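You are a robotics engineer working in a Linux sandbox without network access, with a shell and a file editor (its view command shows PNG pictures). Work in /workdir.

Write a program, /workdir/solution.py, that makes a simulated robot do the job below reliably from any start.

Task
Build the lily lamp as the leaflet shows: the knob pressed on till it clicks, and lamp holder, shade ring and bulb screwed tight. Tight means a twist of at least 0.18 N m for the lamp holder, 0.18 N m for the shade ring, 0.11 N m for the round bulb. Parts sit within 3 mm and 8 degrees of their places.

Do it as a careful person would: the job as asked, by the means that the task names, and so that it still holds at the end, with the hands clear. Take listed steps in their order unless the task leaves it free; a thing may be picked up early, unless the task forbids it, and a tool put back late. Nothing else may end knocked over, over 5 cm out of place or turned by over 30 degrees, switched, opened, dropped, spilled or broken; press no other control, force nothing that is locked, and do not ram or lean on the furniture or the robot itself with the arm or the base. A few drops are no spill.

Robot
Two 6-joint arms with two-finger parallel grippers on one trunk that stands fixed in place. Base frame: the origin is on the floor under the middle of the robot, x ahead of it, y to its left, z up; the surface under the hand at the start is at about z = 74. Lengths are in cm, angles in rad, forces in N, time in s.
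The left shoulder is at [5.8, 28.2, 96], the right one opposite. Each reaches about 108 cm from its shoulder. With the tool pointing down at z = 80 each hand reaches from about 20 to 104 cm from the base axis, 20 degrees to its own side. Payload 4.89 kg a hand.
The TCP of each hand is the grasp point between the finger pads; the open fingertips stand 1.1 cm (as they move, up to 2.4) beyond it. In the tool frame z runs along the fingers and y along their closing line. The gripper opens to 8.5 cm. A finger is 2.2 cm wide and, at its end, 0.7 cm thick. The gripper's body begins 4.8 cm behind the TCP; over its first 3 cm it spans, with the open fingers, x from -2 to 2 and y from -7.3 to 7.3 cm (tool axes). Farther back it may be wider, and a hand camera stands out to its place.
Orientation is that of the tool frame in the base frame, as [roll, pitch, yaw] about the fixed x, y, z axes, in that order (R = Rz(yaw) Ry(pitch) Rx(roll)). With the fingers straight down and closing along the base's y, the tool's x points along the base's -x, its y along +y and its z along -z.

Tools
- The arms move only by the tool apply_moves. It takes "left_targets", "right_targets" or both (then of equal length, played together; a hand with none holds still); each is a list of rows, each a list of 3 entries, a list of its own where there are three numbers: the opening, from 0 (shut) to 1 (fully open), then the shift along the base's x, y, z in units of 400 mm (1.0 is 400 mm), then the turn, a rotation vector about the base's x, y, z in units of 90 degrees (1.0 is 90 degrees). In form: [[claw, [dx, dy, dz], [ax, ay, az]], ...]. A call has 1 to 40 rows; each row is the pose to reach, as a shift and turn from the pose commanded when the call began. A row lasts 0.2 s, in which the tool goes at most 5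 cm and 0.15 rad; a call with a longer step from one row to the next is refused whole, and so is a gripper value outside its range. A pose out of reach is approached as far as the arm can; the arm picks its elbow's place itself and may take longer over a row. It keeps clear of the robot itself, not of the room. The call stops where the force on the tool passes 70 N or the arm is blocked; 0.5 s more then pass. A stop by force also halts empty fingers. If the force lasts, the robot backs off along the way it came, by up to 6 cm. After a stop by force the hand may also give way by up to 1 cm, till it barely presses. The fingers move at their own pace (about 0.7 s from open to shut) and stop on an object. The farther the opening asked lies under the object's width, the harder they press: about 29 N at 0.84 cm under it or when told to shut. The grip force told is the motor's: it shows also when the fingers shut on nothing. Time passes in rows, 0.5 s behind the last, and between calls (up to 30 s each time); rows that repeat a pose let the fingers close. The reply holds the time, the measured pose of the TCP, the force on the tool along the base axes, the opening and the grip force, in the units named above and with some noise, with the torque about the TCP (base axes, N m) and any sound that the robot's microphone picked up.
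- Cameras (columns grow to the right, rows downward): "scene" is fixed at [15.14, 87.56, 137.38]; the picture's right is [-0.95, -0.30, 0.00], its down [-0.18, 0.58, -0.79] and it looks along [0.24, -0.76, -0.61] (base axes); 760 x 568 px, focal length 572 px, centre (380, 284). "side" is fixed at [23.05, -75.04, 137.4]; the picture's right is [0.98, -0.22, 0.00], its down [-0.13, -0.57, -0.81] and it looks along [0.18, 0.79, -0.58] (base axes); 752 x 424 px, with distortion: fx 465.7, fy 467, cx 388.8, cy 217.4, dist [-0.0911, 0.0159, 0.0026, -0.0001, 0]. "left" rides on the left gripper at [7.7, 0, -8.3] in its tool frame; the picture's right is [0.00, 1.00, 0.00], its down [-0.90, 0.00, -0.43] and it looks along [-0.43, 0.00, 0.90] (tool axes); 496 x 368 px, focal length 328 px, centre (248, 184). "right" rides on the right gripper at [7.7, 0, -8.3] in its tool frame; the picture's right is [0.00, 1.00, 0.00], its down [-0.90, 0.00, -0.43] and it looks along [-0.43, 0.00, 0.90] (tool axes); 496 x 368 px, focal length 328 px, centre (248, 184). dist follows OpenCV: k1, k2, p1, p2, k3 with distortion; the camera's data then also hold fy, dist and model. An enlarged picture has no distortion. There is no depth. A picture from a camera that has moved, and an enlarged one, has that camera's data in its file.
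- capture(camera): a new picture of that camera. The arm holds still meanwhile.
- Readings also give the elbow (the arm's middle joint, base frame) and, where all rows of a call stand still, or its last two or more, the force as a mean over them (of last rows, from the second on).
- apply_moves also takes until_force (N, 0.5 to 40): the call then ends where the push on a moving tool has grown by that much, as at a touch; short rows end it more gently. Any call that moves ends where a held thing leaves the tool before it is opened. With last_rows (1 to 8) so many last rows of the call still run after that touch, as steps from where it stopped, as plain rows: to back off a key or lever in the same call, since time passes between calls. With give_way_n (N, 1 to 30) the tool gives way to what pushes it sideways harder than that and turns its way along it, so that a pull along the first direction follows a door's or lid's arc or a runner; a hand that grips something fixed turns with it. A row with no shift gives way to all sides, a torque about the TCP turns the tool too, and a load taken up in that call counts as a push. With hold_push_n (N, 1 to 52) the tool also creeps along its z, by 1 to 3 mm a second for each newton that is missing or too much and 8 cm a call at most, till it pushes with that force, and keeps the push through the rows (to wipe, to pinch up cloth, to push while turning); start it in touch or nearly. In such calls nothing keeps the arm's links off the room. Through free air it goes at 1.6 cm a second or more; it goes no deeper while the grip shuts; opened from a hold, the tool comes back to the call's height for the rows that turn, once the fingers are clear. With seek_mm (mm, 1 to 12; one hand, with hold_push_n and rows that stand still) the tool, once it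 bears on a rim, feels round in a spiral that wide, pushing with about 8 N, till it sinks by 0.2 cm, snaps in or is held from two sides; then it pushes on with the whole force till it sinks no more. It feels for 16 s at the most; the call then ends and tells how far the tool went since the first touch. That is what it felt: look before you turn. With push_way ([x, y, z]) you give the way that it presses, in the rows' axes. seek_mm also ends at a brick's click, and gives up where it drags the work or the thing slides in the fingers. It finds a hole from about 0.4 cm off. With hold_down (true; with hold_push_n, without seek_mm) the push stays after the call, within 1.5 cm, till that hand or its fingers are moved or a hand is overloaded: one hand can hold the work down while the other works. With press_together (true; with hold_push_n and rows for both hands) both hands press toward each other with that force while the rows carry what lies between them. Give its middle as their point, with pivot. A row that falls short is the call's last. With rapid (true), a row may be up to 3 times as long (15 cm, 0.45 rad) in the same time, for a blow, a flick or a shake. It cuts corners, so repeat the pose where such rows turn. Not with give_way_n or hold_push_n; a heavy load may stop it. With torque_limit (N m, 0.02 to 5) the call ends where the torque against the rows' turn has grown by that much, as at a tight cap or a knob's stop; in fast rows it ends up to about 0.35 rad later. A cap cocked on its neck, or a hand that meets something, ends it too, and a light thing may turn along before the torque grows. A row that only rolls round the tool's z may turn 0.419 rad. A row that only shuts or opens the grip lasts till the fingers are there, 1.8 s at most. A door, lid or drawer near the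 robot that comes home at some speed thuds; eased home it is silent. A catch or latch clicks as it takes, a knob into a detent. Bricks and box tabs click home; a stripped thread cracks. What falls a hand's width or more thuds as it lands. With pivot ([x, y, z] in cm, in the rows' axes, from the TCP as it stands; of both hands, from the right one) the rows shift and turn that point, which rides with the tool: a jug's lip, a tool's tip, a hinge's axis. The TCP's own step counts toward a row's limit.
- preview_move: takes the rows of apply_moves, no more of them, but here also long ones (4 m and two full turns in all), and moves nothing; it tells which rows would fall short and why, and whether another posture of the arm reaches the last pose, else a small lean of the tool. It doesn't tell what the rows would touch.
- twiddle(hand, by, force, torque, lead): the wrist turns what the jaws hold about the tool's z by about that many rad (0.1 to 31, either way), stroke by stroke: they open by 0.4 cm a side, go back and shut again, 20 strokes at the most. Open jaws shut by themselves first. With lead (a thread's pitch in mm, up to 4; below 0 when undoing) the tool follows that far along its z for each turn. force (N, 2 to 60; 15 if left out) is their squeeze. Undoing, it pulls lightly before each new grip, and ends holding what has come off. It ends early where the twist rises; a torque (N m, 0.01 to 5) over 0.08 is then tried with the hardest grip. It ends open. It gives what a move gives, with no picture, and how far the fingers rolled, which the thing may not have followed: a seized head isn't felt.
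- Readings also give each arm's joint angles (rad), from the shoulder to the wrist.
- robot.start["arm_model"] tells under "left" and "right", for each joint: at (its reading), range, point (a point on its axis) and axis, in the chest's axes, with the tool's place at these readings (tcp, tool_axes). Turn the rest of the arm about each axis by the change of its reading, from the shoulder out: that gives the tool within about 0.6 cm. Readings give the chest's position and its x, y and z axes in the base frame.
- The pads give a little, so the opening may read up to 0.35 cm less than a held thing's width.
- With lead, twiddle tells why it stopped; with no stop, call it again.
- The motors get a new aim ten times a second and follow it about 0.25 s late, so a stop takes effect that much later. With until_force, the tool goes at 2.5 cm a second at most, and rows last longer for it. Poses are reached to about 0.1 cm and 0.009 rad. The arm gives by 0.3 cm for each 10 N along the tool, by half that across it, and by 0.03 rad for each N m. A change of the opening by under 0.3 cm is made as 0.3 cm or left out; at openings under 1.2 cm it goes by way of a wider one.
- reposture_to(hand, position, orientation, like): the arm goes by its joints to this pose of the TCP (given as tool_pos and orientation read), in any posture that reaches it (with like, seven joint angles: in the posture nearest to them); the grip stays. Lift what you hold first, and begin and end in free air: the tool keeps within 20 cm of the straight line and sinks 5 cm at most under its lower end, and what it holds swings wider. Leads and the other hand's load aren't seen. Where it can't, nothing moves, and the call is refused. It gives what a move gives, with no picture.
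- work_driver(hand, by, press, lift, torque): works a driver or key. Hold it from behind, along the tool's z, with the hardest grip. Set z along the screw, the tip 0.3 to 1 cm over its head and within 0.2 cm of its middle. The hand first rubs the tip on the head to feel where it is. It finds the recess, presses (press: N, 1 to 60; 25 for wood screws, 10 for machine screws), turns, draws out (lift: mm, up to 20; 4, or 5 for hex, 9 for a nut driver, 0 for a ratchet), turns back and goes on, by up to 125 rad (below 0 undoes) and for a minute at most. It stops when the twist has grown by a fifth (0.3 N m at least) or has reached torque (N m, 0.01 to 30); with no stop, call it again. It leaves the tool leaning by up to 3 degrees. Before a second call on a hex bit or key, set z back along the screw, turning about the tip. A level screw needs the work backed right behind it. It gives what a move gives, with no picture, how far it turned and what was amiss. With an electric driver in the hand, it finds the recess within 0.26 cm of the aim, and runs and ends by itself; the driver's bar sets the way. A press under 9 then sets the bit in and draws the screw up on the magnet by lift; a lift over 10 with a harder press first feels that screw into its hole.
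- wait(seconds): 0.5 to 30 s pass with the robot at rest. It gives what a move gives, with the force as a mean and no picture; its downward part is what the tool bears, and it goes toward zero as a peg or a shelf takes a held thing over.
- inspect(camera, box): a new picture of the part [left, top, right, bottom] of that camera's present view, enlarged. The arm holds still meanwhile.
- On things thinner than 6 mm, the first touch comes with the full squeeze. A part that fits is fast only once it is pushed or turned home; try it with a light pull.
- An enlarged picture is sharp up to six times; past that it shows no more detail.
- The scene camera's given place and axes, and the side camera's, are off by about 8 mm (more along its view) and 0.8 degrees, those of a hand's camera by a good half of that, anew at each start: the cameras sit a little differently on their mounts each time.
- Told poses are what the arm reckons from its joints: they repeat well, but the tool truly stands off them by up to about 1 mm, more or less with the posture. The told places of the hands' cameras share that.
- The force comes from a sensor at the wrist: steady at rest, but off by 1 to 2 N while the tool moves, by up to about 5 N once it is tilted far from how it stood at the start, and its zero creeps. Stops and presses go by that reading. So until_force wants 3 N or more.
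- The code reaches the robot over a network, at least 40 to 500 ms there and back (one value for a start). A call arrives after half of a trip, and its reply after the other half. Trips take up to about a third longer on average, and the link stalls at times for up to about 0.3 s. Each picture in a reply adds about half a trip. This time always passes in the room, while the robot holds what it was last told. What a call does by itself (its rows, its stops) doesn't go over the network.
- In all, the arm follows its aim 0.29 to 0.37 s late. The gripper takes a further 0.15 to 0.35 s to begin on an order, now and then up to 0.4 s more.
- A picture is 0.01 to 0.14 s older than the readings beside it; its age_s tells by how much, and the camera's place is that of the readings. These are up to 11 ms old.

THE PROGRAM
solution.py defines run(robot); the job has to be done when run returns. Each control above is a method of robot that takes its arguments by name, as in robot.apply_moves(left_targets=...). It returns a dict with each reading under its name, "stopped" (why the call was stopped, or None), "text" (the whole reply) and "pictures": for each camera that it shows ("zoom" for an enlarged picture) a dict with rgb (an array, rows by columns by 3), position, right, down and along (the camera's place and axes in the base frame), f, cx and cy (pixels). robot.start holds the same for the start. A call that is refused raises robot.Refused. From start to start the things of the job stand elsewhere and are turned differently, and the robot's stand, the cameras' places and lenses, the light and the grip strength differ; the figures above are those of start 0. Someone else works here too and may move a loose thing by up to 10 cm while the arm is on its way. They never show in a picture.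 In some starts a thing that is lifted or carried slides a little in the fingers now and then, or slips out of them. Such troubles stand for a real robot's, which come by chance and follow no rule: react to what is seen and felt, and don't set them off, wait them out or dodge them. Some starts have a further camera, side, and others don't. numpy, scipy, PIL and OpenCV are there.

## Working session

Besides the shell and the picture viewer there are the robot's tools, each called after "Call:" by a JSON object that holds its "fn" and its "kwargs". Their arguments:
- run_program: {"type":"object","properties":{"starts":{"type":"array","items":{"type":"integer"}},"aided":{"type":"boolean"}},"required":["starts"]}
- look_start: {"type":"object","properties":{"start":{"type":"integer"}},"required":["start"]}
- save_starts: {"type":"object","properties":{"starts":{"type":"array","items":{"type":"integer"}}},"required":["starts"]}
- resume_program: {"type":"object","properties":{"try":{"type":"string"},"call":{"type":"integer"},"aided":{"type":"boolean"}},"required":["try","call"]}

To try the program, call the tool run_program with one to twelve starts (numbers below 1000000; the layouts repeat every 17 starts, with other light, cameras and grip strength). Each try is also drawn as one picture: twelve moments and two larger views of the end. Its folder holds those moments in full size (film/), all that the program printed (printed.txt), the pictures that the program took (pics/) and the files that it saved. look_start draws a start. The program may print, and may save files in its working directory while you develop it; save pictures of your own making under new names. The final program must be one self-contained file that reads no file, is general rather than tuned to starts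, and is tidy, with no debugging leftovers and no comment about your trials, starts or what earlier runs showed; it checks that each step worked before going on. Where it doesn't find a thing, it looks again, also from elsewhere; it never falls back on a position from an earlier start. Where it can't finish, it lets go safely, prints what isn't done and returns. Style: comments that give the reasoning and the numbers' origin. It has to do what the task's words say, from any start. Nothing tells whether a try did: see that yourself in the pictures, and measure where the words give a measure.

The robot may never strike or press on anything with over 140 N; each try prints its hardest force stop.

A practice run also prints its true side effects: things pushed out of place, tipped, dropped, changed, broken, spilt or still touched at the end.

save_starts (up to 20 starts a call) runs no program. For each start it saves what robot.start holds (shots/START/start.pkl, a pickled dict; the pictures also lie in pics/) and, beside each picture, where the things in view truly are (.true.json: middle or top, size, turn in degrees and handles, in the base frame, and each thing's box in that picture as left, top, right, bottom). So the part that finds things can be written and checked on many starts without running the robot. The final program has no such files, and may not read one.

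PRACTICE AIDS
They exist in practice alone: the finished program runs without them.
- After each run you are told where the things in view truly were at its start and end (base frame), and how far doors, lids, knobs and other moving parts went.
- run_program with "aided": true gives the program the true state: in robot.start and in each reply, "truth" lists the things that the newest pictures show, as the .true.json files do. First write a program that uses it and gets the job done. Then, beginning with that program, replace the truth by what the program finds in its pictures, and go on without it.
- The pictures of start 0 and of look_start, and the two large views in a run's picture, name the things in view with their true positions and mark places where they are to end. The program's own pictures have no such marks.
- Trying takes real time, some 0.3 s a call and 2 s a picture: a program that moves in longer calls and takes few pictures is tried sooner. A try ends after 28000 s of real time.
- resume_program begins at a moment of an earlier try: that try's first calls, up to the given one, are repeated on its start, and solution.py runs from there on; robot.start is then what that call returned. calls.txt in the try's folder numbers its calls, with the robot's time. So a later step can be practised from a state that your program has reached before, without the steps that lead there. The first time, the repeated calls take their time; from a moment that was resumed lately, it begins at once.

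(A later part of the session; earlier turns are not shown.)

View /workdir/v/a.png

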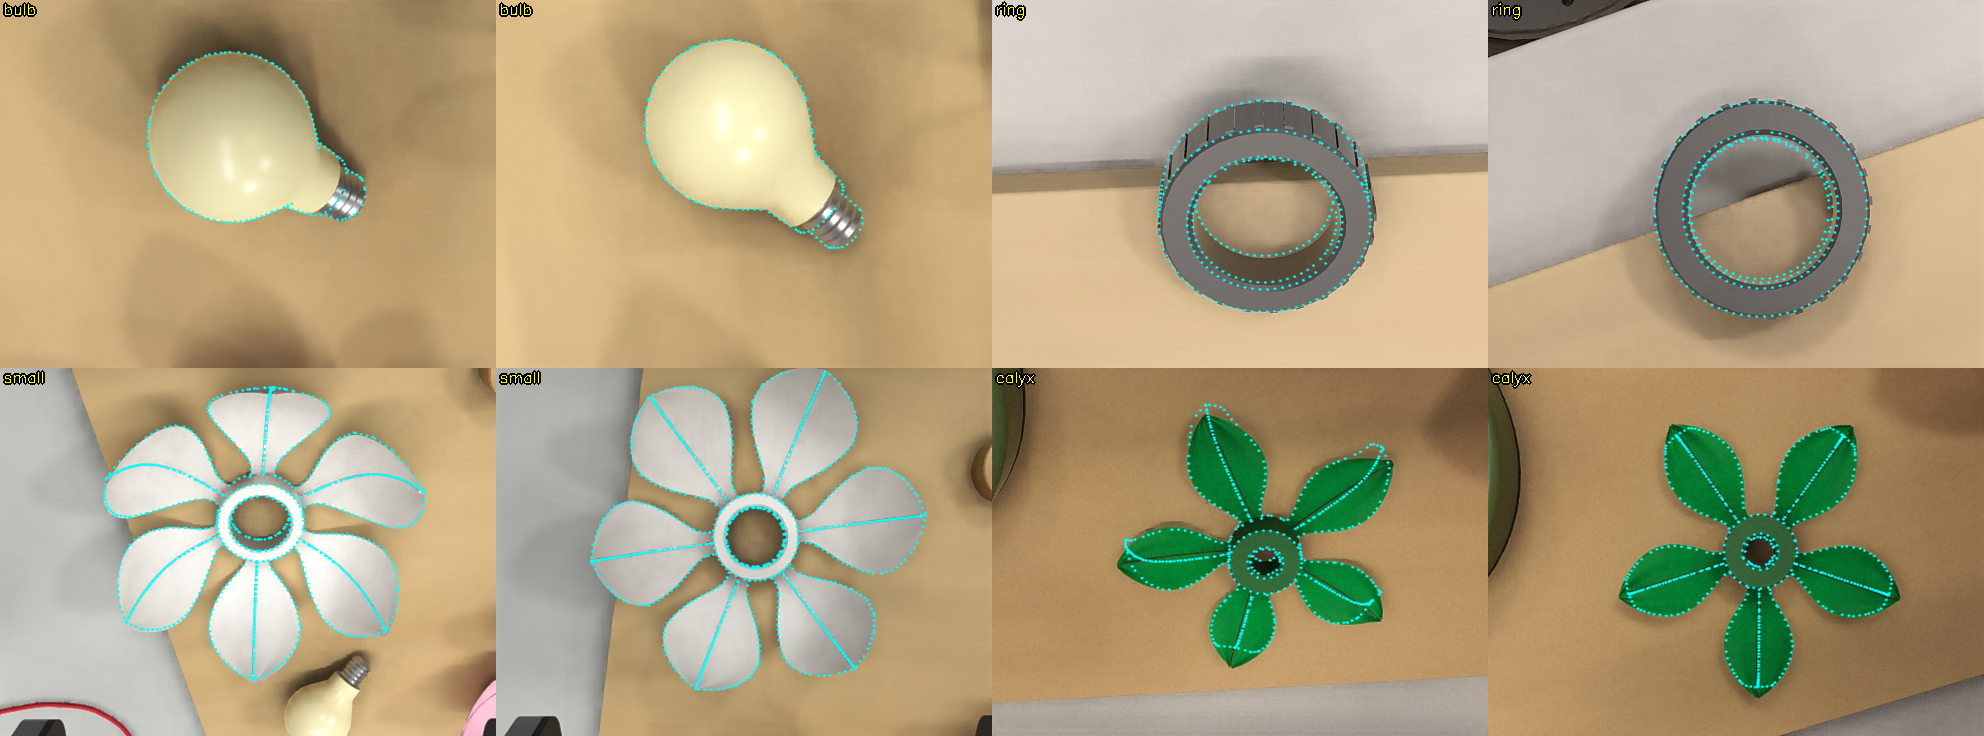

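```bash
cd /workdir && ls dev dev/src runs
```

```text
dev:
base0.py
cal0.py
e1.py
e2.py
e3.py
e4.py
e4h.py
e5.py
e6.py
e7.py
fit.pkl
fit2.pkl
kin0.py
leaflet.py
lib.py
mont.py
mounts.pkl
partfit.py
partfit2.py
shapefit.py
shapes0.py
showdata.py
src
vis.py
x1.py
x1h.py
x2.py

dev/src:
00_head.py
10_shapes.py
15_hand.py
20_arm.py
30_edges.py

runs:
002_start13
003_start11
004_start13
005_start13
006_start13
007_start9
008_start9
009_start9
010_start9
011_start9
012_start9
013_start9
014_start18
014_start20
014_start28
015_start17
015_start22
015_start25
015_start26
015_start29
015_start31
015_start33
015_start35
```

```bash
cd /workdir && cat dev/src/00_head.py dev/src/10_shapes.py dev/src/15_hand.py
```

```text
"""Builds the lily lamp of the leaflet with two arms and their hand cameras.

Every part has a measured shape model. The hand cameras find the parts by fitting
these models to the edges in their pictures; a planner then picks a hand and a grip
that can both take a part and bring it home without touching anything else. What the
hand holds is measured again before it goes onto the lamp, and each step is checked
by feel and in a picture before the next begins.

Lengths are in cm, angles in rad, forces in N. A pose is a 4 x 4 matrix.
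"""
import functools
import itertools

import cv2
import numpy as np
from scipy.spatial.transform import Rotation

UP = np.array([0.0, 0.0, 1.0])
DEG = np.pi / 180
TURN = 2 * np.pi


class Setback(Exception):
    """A step went wrong in a way that a new look and a new try may mend."""


# --------------------------------------------------------------------------- poses

def rot(vector):
    """Rotation matrix of a rotation vector."""
    return cv2.Rodrigues(np.asarray(vector, float))[0]


def rotvec(matrix):
    return Rotation.from_matrix(matrix[:3, :3]).as_rotvec()


def pose(place=(0, 0, 0), axes=None):
    T = np.eye(4)
    T[:3, 3] = place
    if axes is not None:
        T[:3, :3] = axes
    return T


def shift(x=0.0, y=0.0, z=0.0):
    return pose((x, y, z))


def spin(x=0.0, y=0.0, z=0.0):
    return pose(axes=rot((x, y, z)))


def inverse(T):
    return pose(-T[:3, :3].T @ T[:3, 3], T[:3, :3].T)


def carry(T, points):
    """Points given in the frame T, told in the frame that T itself is given in."""
    return np.asarray(points, float) @ T[:3, :3].T + T[:3, 3]


def norm(v):
    return np.linalg.norm(v, axis=-1)


def unit(v):
    return v / np.maximum(norm(v), 1e-9)[..., None]


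def wrap(angle, period=TURN):
    return (angle + period / 2) % period - period / 2


def between(a, b):
    """The shortest rotation vector that takes direction a to direction b."""
    axis = np.cross(a, b)
    return unit(axis) * np.arctan2(norm(axis), a @ b)


def tilt_of(T):
    return np.arccos(np.clip(T[2, 2], -1, 1))


def yaw_of(T):
    """The turn about the upright that is left when the tilt is taken out."""
    return np.arctan2(T[1, 0] - T[0, 1], T[0, 0] + T[1, 1])


def upright(place, yaw=0.0):
    return pose(place, rot((0, 0, yaw)))


# The tool with its fingers straight down and closing along y; its camera is towards -x.
FINGERS_DOWN = spin(y=np.pi)


# -------------------------------------------------------------------------- shapes

class Shape:
    """A mesh of four-cornered faces, made of grids of points (rows x columns x 3)."""

    def __init__(self, grids):
        points, faces = [], []
        for grid in grids:
            index = sum(map(len, points)) + np.arange(grid.shape[0] * grid.shape[1]).reshape(grid.shape[:2])
            faces.append(np.stack([index[:-1, :-1], index[:-1, 1:], index[1:, 1:], index[1:, :-1]], -1).reshape(-1, 4))
            points.append(grid.reshape(-1, 3))
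        self.points, merged = np.unique(np.round(np.vstack(points), 5) + 0.0, axis=0, return_inverse=True)
        self.faces = merged.ravel()[np.vstack(faces)]
        self.corners = self.points[self.faces]
        self.normals = unit(np.cross(self.corners[:, 2] - self.corners[:, 0], self.corners[:, 3] - self.corners[:, 1]))
        self.triangles = np.vstack([self.corners[:, :3], self.corners[:, [0, 2, 3]]])
        self.middle = (self.points.min(0) + self.points.max(0)) / 2
        self.radius = norm(self.points - self.middle).max()
        sides = {}
        for number, face in enumerate(self.faces):
            for a, b in zip(face, np.roll(face, 1)):
                if a != b:
                    sides.setdefault((min(a, b), max(a, b)), []).append(number)
        self.edges = np.array(list(sides))
        self.beside = np.array([(faces[0], faces[-1]) for faces in sides.values()])
        bend = (self.normals[self.beside[:, 0]] * self.normals[self.beside[:, 1]]).sum(1)
        # Free rims and creases of over 35 degrees show from any side; other edges only as outline.
        self.sharp = (self.beside[:, 0] == self.beside[:, 1]) | (bend < np.cos(35 * DEG))
        self.clouds = {}

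    def cloud(self, spacing):
        """Points all over the surface, about so far apart."""
        if spacing not in self.clouds:
            patches = []
            for a, b, c, d in self.corners:
                u, v = (np.linspace(0, 1, int(length / spacing * 1.4) + 2)
                        for length in (max(norm(b - a), norm(c - d)), max(norm(d - a), norm(c - b))))
                near, far = a + u[:, None] * (b - a), d + u[:, None] * (c - d)
                patches.append((near + v[:, None, None] * (far - near)).reshape(-1, 3))
            points = np.vstack(patches)
            self.clouds[spacing] = points[np.unique(np.round(points / spacing), axis=0, return_index=True)[1]]
        return self.clouds[spacing]

    def lines(self, eye, spacing):
        """Points, with their directions, on the edges that an eye at this place may see."""
        facing = ((self.corners[:, 0] - eye) * self.normals).sum(1) > 0
        edges = self.edges[self.sharp | (facing[self.beside[:, 0]] != facing[self.beside[:, 1]])]
        start, way = self.points[edges[:, 0]], self.points[edges[:, 1]] - self.points[edges[:, 0]]
        ends = np.cumsum(norm(way))
        at = np.arange(spacing / 2, ends[-1], spacing)
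        which = np.searchsorted(ends, at)
        share = 1 - (ends[which] - at) / norm(way)[which]
        return start[which] + share[:, None] * way[which], unit(way[which])


def turned(profile, place=(0, 0, 0), sides=32):
    """The grid of a body of revolution with this profile of (radius, height)."""
    radius, height = np.array(profile, float).T[:, :, None]
    angle = np.linspace(0, TURN, sides + 1)
    return np.stack([radius * np.cos(angle), radius * np.sin(angle), height + 0 * angle], -1) + place


def tube(radius, height, bore, mouth):
    """The grid of a hub or sleeve, whose bore is chamfered out to mouth at both ends."""
    cut = mouth - bore
    return turned([(mouth, 0), (radius, 0), (radius, height), (mouth, height),
                   (bore, height - cut), (bore, cut), (mouth, 0)])


def petals(count, rows):
    """Grids of petals; a row is the distance from the axis, the half width there, and
    the heights of the rim and of the midrib."""
    reach, width, rim, rib = np.array(rows, float).T[:, :, None]
    across = np.linspace(-1, 1, 5)
    grid = np.stack([reach + 0 * across, width * across, rib + (rim - rib) * across ** 2], -1)
    return [carry(spin(z=TURN * i / count), grid) for i in range(count)]


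def block(low, high):
    """The grids of a box."""
    (x0, y0, z0), (x1, y1, z1) = low, high
    ring = [(x0, y0), (x1, y0), (x1, y1), (x0, y1), (x0, y0)]
    return [np.array([[(x, y, z) for x, y in ring] for z in (z0, z1)], float)] + [
        np.array([[(x, y, z) for x in (x0, x1)] for y in (y0, y1)], float) for z in (z0, z1)]


# --------------------------------------------------------------------- the gripper

def tip_reach(gap):
    """How far the fingertips stand beyond the TCP; found by touching the board at these gaps."""
    return float(np.interp(gap, [0, 2.2, 3.2, 4.2, 5.5, 8.5], [2.40, 2.42, 2.33, 2.21, 2.0, 1.1]))


def finger_boxes(gap):
    """Boxes (low corner, high corner) round the fingers in the tool's frame, measured in
    pictures of one hand taken by the other: pad, its backing, the joint and the links."""
    y, tip = gap / 2, tip_reach(gap)
    one = [((-1.1, y, tip - 3.75), (1.1, y + 0.66, tip)),
           ((-0.75, y + 0.6, tip - 3.8), (0.75, y + 1.32, tip - 0.65)),
           ((-1.4, y, tip - 5.5), (1.4, y + 2.9, tip - 3.75)),
           ((-1.9, 0.4 * y + 0.6, -5.5), (1.9, 0.7 * y + 4.2, tip - 5.4))]
    return one + [((x0, -y1, z0), (x1, -y0, z1)) for (x0, y0, z0), (x1, y1, z1) in one]


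@functools.lru_cache(maxsize=64)
def finger_shape(gap):
    """The fingers as a screen for the camera, a millimetre too large so that their own
    edges aren't taken for those of a part."""
    return Shape([grid for low, high in finger_boxes(gap)
                  for grid in block(np.subtract(low, 0.1), np.add(high, 0.1))])
```

```bash
cd /workdir && cat dev/src/20_arm.py dev/src/30_edges.py
```

```text
# ---------------------------------------------------------------------------- arms

# Link lengths and joint ranges, as robot.start["arm_model"] gives them for the right arm;
# the left arm is its mirror image. The ranges are cut short by a margin; the elbow's also
# by what keeps the forearm off the upper arm.
ARM_BASE = np.array([6.0, -42.0, 96.0])
UPPER_ARM, FOREARM, SIDE_STEP, WRIST_STEP, HAND_LENGTH = 42.5, 39.2, 13.4, 10.0, 24.2
JOINT_LOW = np.array([-2.8, -1.55, 0.3, -1.05, 0.3, -2.97])
JOINT_HIGH = np.array([2.8, 1.85, 2.70, 4.65, 2.8, 2.97])
ROLL_LIMIT = JOINT_HIGH[5]

FULL_GAP = 8.5
ROW_STEP, ROW_TURN, ROW_ROLL = 4.5, 0.14, 0.40   # a tenth under what a row may do
MAX_ROWS = 40


class Arm:
    """One arm: its readings, its inverse kinematics and its moves."""

    def __init__(self, link, side):
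        self.link, self.side = link, side
        self.sign = 1.0 if side == "right" else -1.0
        self.mirror = np.array([1.0, self.sign, 1.0])
        self.base = ARM_BASE * self.mirror
        self.opening = 0.0 if self.read("grasp_force") > 5 else min(self.gap, FULL_GAP)

    def read(self, name):
        return np.array(self.link.readings[f"{self.side}_{name}"])

    @property
    def pose(self):
        return pose(self.read("tool_pos"), Rotation.from_euler("xyz", self.read("orientation")).as_matrix())

    @property
    def gap(self):
        return float(self.read("finger_gap"))

    @property
    def roll(self):
        """The last joint, counted positive about the tool's z."""
        return self.sign * self.read("joint angles")[6]

    def solve(self, T):
        """Joint angles (elbow up) for a tool pose, and the places of the wrist's middle,
        of the joint before it and of the forearm's end; None where the arm is too short."""
        x, y, z = T[:3, :3].T * self.mirror
        wrist = T[:3, 3] * self.mirror - HAND_LENGTH * z - ARM_BASE
        radius = np.hypot(wrist[0], wrist[1])
        if radius <= SIDE_STEP:
            return None
        q1 = np.arctan2(wrist[1], wrist[0]) - np.arcsin(SIDE_STEP / radius)
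        out, across = np.array([np.cos(q1), np.sin(q1), 0]), np.array([-np.sin(q1), np.cos(q1), 0])
        q5 = np.arccos(np.clip(z @ across, -1, 1))
        step = unit((z @ out) * UP - z[2] * out)
        knuckle = wrist - WRIST_STEP * step
        a, b = knuckle @ out, knuckle[2]
        bend = (a * a + b * b - UPPER_ARM ** 2 - FOREARM ** 2) / (2 * UPPER_ARM * FOREARM)
        if abs(bend) >= 1:
            return None
        q3 = np.arccos(bend)
        q2 = np.arctan2(a, b) - np.arctan2(FOREARM * np.sin(q3), UPPER_ARM + FOREARM * bend)
        q4 = (q2 + q3 + np.pi / 2 - np.arctan2(step @ out, step[2]) + 1.3) % TURN - 1.3
        q6 = np.arctan2(step @ y, -step @ x)
        places = (np.array([wrist, knuckle, knuckle - SIDE_STEP * across]) + ARM_BASE) * self.mirror
        return np.array([q1, q2, q3, q4, q5, q6]), places

    def reaches(self, T):
        found = self.solve(T)
        return found is not None and bool(np.all((found[0] > JOINT_LOW) & (found[0] < JOINT_HIGH)))

    def roll_at(self, T):
        return self.solve(T)[0][5]

    def rolled(self, T, roll):
        """The pose T, turned about the tool's z till the last joint stands at roll."""
        return T @ spin(z=roll - self.roll_at(T))

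    # ---- paths: lists of poses, a row apart

    @staticmethod
    def eased(rows):
        """Shares of a way that takes so many rows at full pace; half pace at its ends
        keeps the arm from overshooting."""
        pace = np.ones(int(np.ceil(rows + 1 + 1e-6)))
        pace[[0, -1]] = 0.5
        return np.cumsum(pace) / pace.sum()

    def line(self, A, B, step=ROW_STEP, turn=ROW_TURN):
        way, twist = B[:3, 3] - A[:3, 3], rotvec(B @ inverse(A))
        return [pose(A[:3, 3] + u * way, rot(u * twist) @ A[:3, :3])
                for u in self.eased(max(norm(way) / step, norm(twist) / turn))]

    def arc(self, A, B):
        """A way from A to B that bends round the arm's base, near which the tool can't go,
        and on which the last joint runs evenly, so never into its stop. None if out of reach."""
        ends = [T[:3, 3] - self.base for T in (A, B)]
        a, b = (np.array([np.hypot(p[0], p[1]), np.arctan2(p[1], p[0]), p[2]]) for p in ends)
        lean = between(A[:3, 2], B[:3, 2])
        if self.solve(A) is None or self.solve(B) is None:
            return None
        first, last = self.roll_at(A), self.roll_at(B)

        def at(u):
            radius, bearing, height = a + u * (b - a)
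            T = pose(self.base + [radius * np.cos(bearing), radius * np.sin(bearing), height],
                     rot(u * lean) @ A[:3, :3])
            return self.rolled(T, first + u * (last - first)) if self.solve(T) else None

        coarse = [at(u) for u in np.linspace(0, 1, 9)]
        if any(T is None for T in coarse):
            return None
        rows = 8.4 * max(max(norm(Q[:3, 3] - P[:3, 3]) / ROW_STEP, norm(rotvec(Q @ inverse(P))) / ROW_TURN)
                         for P, Q in zip(coarse, coarse[1:]))
        path = [at(u) for u in self.eased(rows)]
        return None if any(T is None for T in path) else path

    # ---- moves

    def play(self, path, **options):
        """Runs a path with the present opening. Tells why it stopped early, or None."""
        claw = float(np.clip(self.opening / FULL_GAP, 0, 1))
        for first in range(0, len(path), MAX_ROWS):
            here = self.pose
            rows = [[claw, ((T[:3, 3] - here[:3, 3]) / 40).tolist(),
                     (rotvec(T @ inverse(here)) / (np.pi / 2)).tolist()] for T in path[first:first + MAX_ROWS]]
            reply = self.link.call("apply_moves", **{f"{self.side}_targets": rows}, **options)
            if reply["stopped"]:
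                return reply["stopped"]
        return None

    def follow(self, path):
        """A move through free air, which has to arrive."""
        stopped = self.play(path)
        if stopped or norm(self.pose[:3, 3] - path[-1][:3, 3]) > 0.5:
            raise Setback(f"the {self.side} arm didn't get through: {stopped or 'out of reach'}")

    def go(self, T, step=ROW_STEP):
        self.follow(self.line(self.pose, T, step))

    def feel(self, T, force=4.0, step=0.5):
        """Moves towards T till something is touched; tells whether it was."""
        return self.play(self.line(self.pose, T, step), until_force=force) is not None

    def set_fingers(self, opening):
        """A row that only works the grip lasts till the fingers are there."""
        self.opening = opening
        claw = float(np.clip(opening / FULL_GAP, 0, 1))
        self.link.call("apply_moves", **{f"{self.side}_targets": [[claw, [0, 0, 0], [0, 0, 0]]] * 2})

    def twist(self, angle, pace=ROW_ROLL, **options):
        """Rolls the tool about its own z."""
        count = int(np.ceil(abs(angle) / pace))
        axis, claw = self.pose[:3, 2], float(np.clip(self.opening / FULL_GAP, 0, 1))
        rows = [[claw, [0, 0, 0], (axis * angle * (i + 1) / count / (np.pi / 2)).tolist()] for i in range(count)]
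        return self.link.call("apply_moves", **{f"{self.side}_targets": rows}, **options)["stopped"]


class Link:
    """The line to the robot; it keeps the newest readings, which picture replies lack."""

    def __init__(self, robot):
        self.robot = robot
        self.readings = robot.start if "left_tool_pos" in robot.start else robot.wait(seconds=0.5)
        self.sounds = []

    def call(self, name, **arguments):
        try:
            reply = getattr(self.robot, name)(**arguments)
        except self.robot.Refused as refusal:
            raise Setback(f"{name} was refused: {refusal}") from refusal
        if "left_tool_pos" in reply:
            self.readings = reply
        if reply.get("heard"):
            self.sounds.append(str(reply["heard"]))
        return reply


# ------------------------------------------------------------------- fitting edges

class View:
    """A picture of a hand camera, with the tool's pose and the fingers' gap as it was taken."""

    def __init__(self, camera, picture, tool, gap):
        self.camera, self.tool, self.gap = camera, tool, gap
        self.rgb = np.asarray(picture["rgb"], np.float32)
        self.focal, self.centre = picture["f"], np.array([picture["cx"], picture["cy"]]) - 0.5
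        self.size = np.array(self.rgb.shape[1::-1])
        # Edges are sought in logarithms, where a colour cast drops out; the 16 keeps the grain of
        # dark places down. Shadows change only the brightness, so that counts less than the hue.
        r, g, b = np.moveaxis(np.log(cv2.GaussianBlur(self.rgb, (0, 0), 0.7) + 16), -1, 0)
        self.tones = np.dstack([0.25 * (r + 2 * g + b), 1.5 * (r - g), 1.2 * (g - b)])

    @property
    def eye(self):
        return self.tool @ self.camera.mount

    def pixels(self, seen):
        """Picture places of points in the camera's frame."""
        return self.centre + self.focal * seen[..., :2] / np.maximum(seen[..., 2:], 0.1)

    def project(self, points):
        return self.pixels(carry(inverse(self.eye), points))

    def rays(self, pixels):
        flat = (np.asarray(pixels, float) - self.centre) / self.focal
        return unit(np.concatenate([flat, np.ones_like(flat[..., :1])], -1)) @ self.eye[:3, :3].T

    def on_level(self, pixels, height):
        rays, eye = self.rays(pixels), self.eye[:3, 3]
        return eye + rays * (height - eye[2]) / np.minimum(rays[..., 2:], -0.05)

    def inside(self, pixels, border=3):
        return np.all((pixels > border) & (pixels < self.size - 1 - border), axis=-1)


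def hidden(seen, triangles):
    """Which points lie behind one of the triangles; all in a camera's frame."""
    triangles = triangles[triangles[:, :, 2].min(1) > 0.5]
    rays, flat = seen / seen[:, 2:], triangles[..., :2] / triangles[..., 2:]
    near = np.all((flat.max(1) > rays[:, :2].min(0)) & (flat.min(1) < rays[:, :2].max(0)), axis=1)
    a, b, c = np.moveaxis(triangles[near], 1, 0)
    volume = (a * np.cross(b, c)).sum(1)
    solid = np.abs(volume) > 1e-7
    # A ray is a mix of a triangle's corners; it hits where all three shares are positive.
    shares = [rays.astype(np.float32) @ (np.cross(p, q)[solid] / volume[solid, None]).T.astype(np.float32)
              for p, q in ((b, c), (c, a), (a, b))]
    hit = np.minimum(np.minimum(shares[0], shares[1]), shares[2]) > 0
    return np.any(hit & ((shares[0] + shares[1] + shares[2]) * (seen[:, 2:] - 0.12) > 1), axis=1)


def visible_lines(view, shape, T, others=()):
    """The edge points of a shape at T that the view shows, past itself, the fingers
    and the other (shape, pose) pairs."""
    to_camera = inverse(view.eye)
    M = to_camera @ T
    points, ways = shape.lines(inverse(M)[:3, 3], 0.1 + 0.025 * shape.radius)
    keep = view.inside(view.pixels(carry(M, points)))
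    points, ways = points[keep], ways[keep]
    if len(points):
        screens = [(shape, T), (finger_shape(view.gap), view.tool), *others]
        keep = ~hidden(carry(M, points), np.vstack([carry(to_camera @ P, s.triangles) for s, P in screens]))
        points, ways = points[keep], ways[keep]
    return points, ways


def seek_edges(view, pixels, normals, reach):
    """Looks across each expected edge, about reach pixels far. Gives the offset of the
    likeliest edge, and its worth from 0 to 1, which sinks with weakness and distance."""
    step = max(0.7, reach / 6)
    offsets = step * np.arange(-int(2.5 * reach / step) - 3, int(2.5 * reach / step) + 4)
    along = normals[:, ::-1] * [1, -1]
    profile = 0
    for aside in (-1.5, 0, 1.5):
        places = ((pixels + aside * along)[:, None] + offsets[:, None] * normals[:, None]).astype(np.float32)
        profile = profile + cv2.remap(view.tones, places, None, cv2.INTER_LINEAR, borderMode=cv2.BORDER_REPLICATE) / 3
    slope = norm(profile[:, 2:] - profile[:, :-2])
    before, here, after = slope[:, :-2], slope[:, 1:-1], slope[:, 2:]
    peak = offsets[2:-2] + step * np.clip(0.5 * (after - before) / np.maximum(2 * here - before - after, 1e-6), -0.5, 0.5)
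    # Grain alone makes slopes up to about 0.025; 0.1 more is a plain edge.
    strength = np.maximum(here - 0.025, 0) * ((here >= before) & (here >= after))
    worth = strength / (strength + 0.05) * np.exp(-0.5 * (peak / reach) ** 2)
    best = (np.arange(len(pixels)), worth.argmax(1))
    return peak[best], worth[best]


def fit_edges(scene, doubt, reaches):
    """Finds the parameters for which the shapes' edges lie on those in the pictures.

    scene(parameters) lists (view, shape, pose, other things in the way); doubt is how far
    each parameter may be expected to lie from zero. The search narrows through reaches (cm).
    Gives the parameters and the worth of every edge point in the last round."""
    doubt = np.asarray(doubt, float)
    x, worth = np.zeros(len(doubt)), np.zeros(0)

    def frames(parameters):
        return [inverse(view.eye) @ T for view, _, T, _ in scene(parameters)]

    for reach in reaches:
        sights = [(view, *visible_lines(view, shape, T, others)) for view, shape, T, others in scene(x)]
        for _ in range(3):
            nudged = [frames(x + 1e-4 * direction) for direction in np.eye(len(x))]
            slopes, misses, weights, worths = [], [], [], []
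            for i, ((view, points, ways), M) in enumerate(zip(sights, frames(x))):
                if len(points) == 0:
                    continue
                seen = carry(M, points)
                pixels = view.pixels(seen)
                normals = unit(view.pixels(carry(M, points + 0.01 * ways)) - pixels)[:, ::-1] * [1, -1]
                wide = max(1.0, reach * view.focal / max(seen[:, 2].mean(), 1))
                miss, good = seek_edges(view, pixels, normals, wide)
                slopes.append(np.stack([((view.pixels(carry(N[i], points)) - pixels) * normals).sum(1) / 1e-4
                                        for N in nudged], 1))
                misses.append(miss)
                weights.append(good / wide ** 2)
                worths.append(good)
            if not slopes:
                return x, np.zeros(0)
            J, miss, weight, worth = np.vstack(slopes), *map(np.concatenate, (misses, weights, worths))
            x = x + np.linalg.solve(J.T @ (J * weight[:, None]) + np.diag(doubt ** -2),
                                    J.T @ (weight * miss) - x / doubt ** 2)
    return x, worth
```

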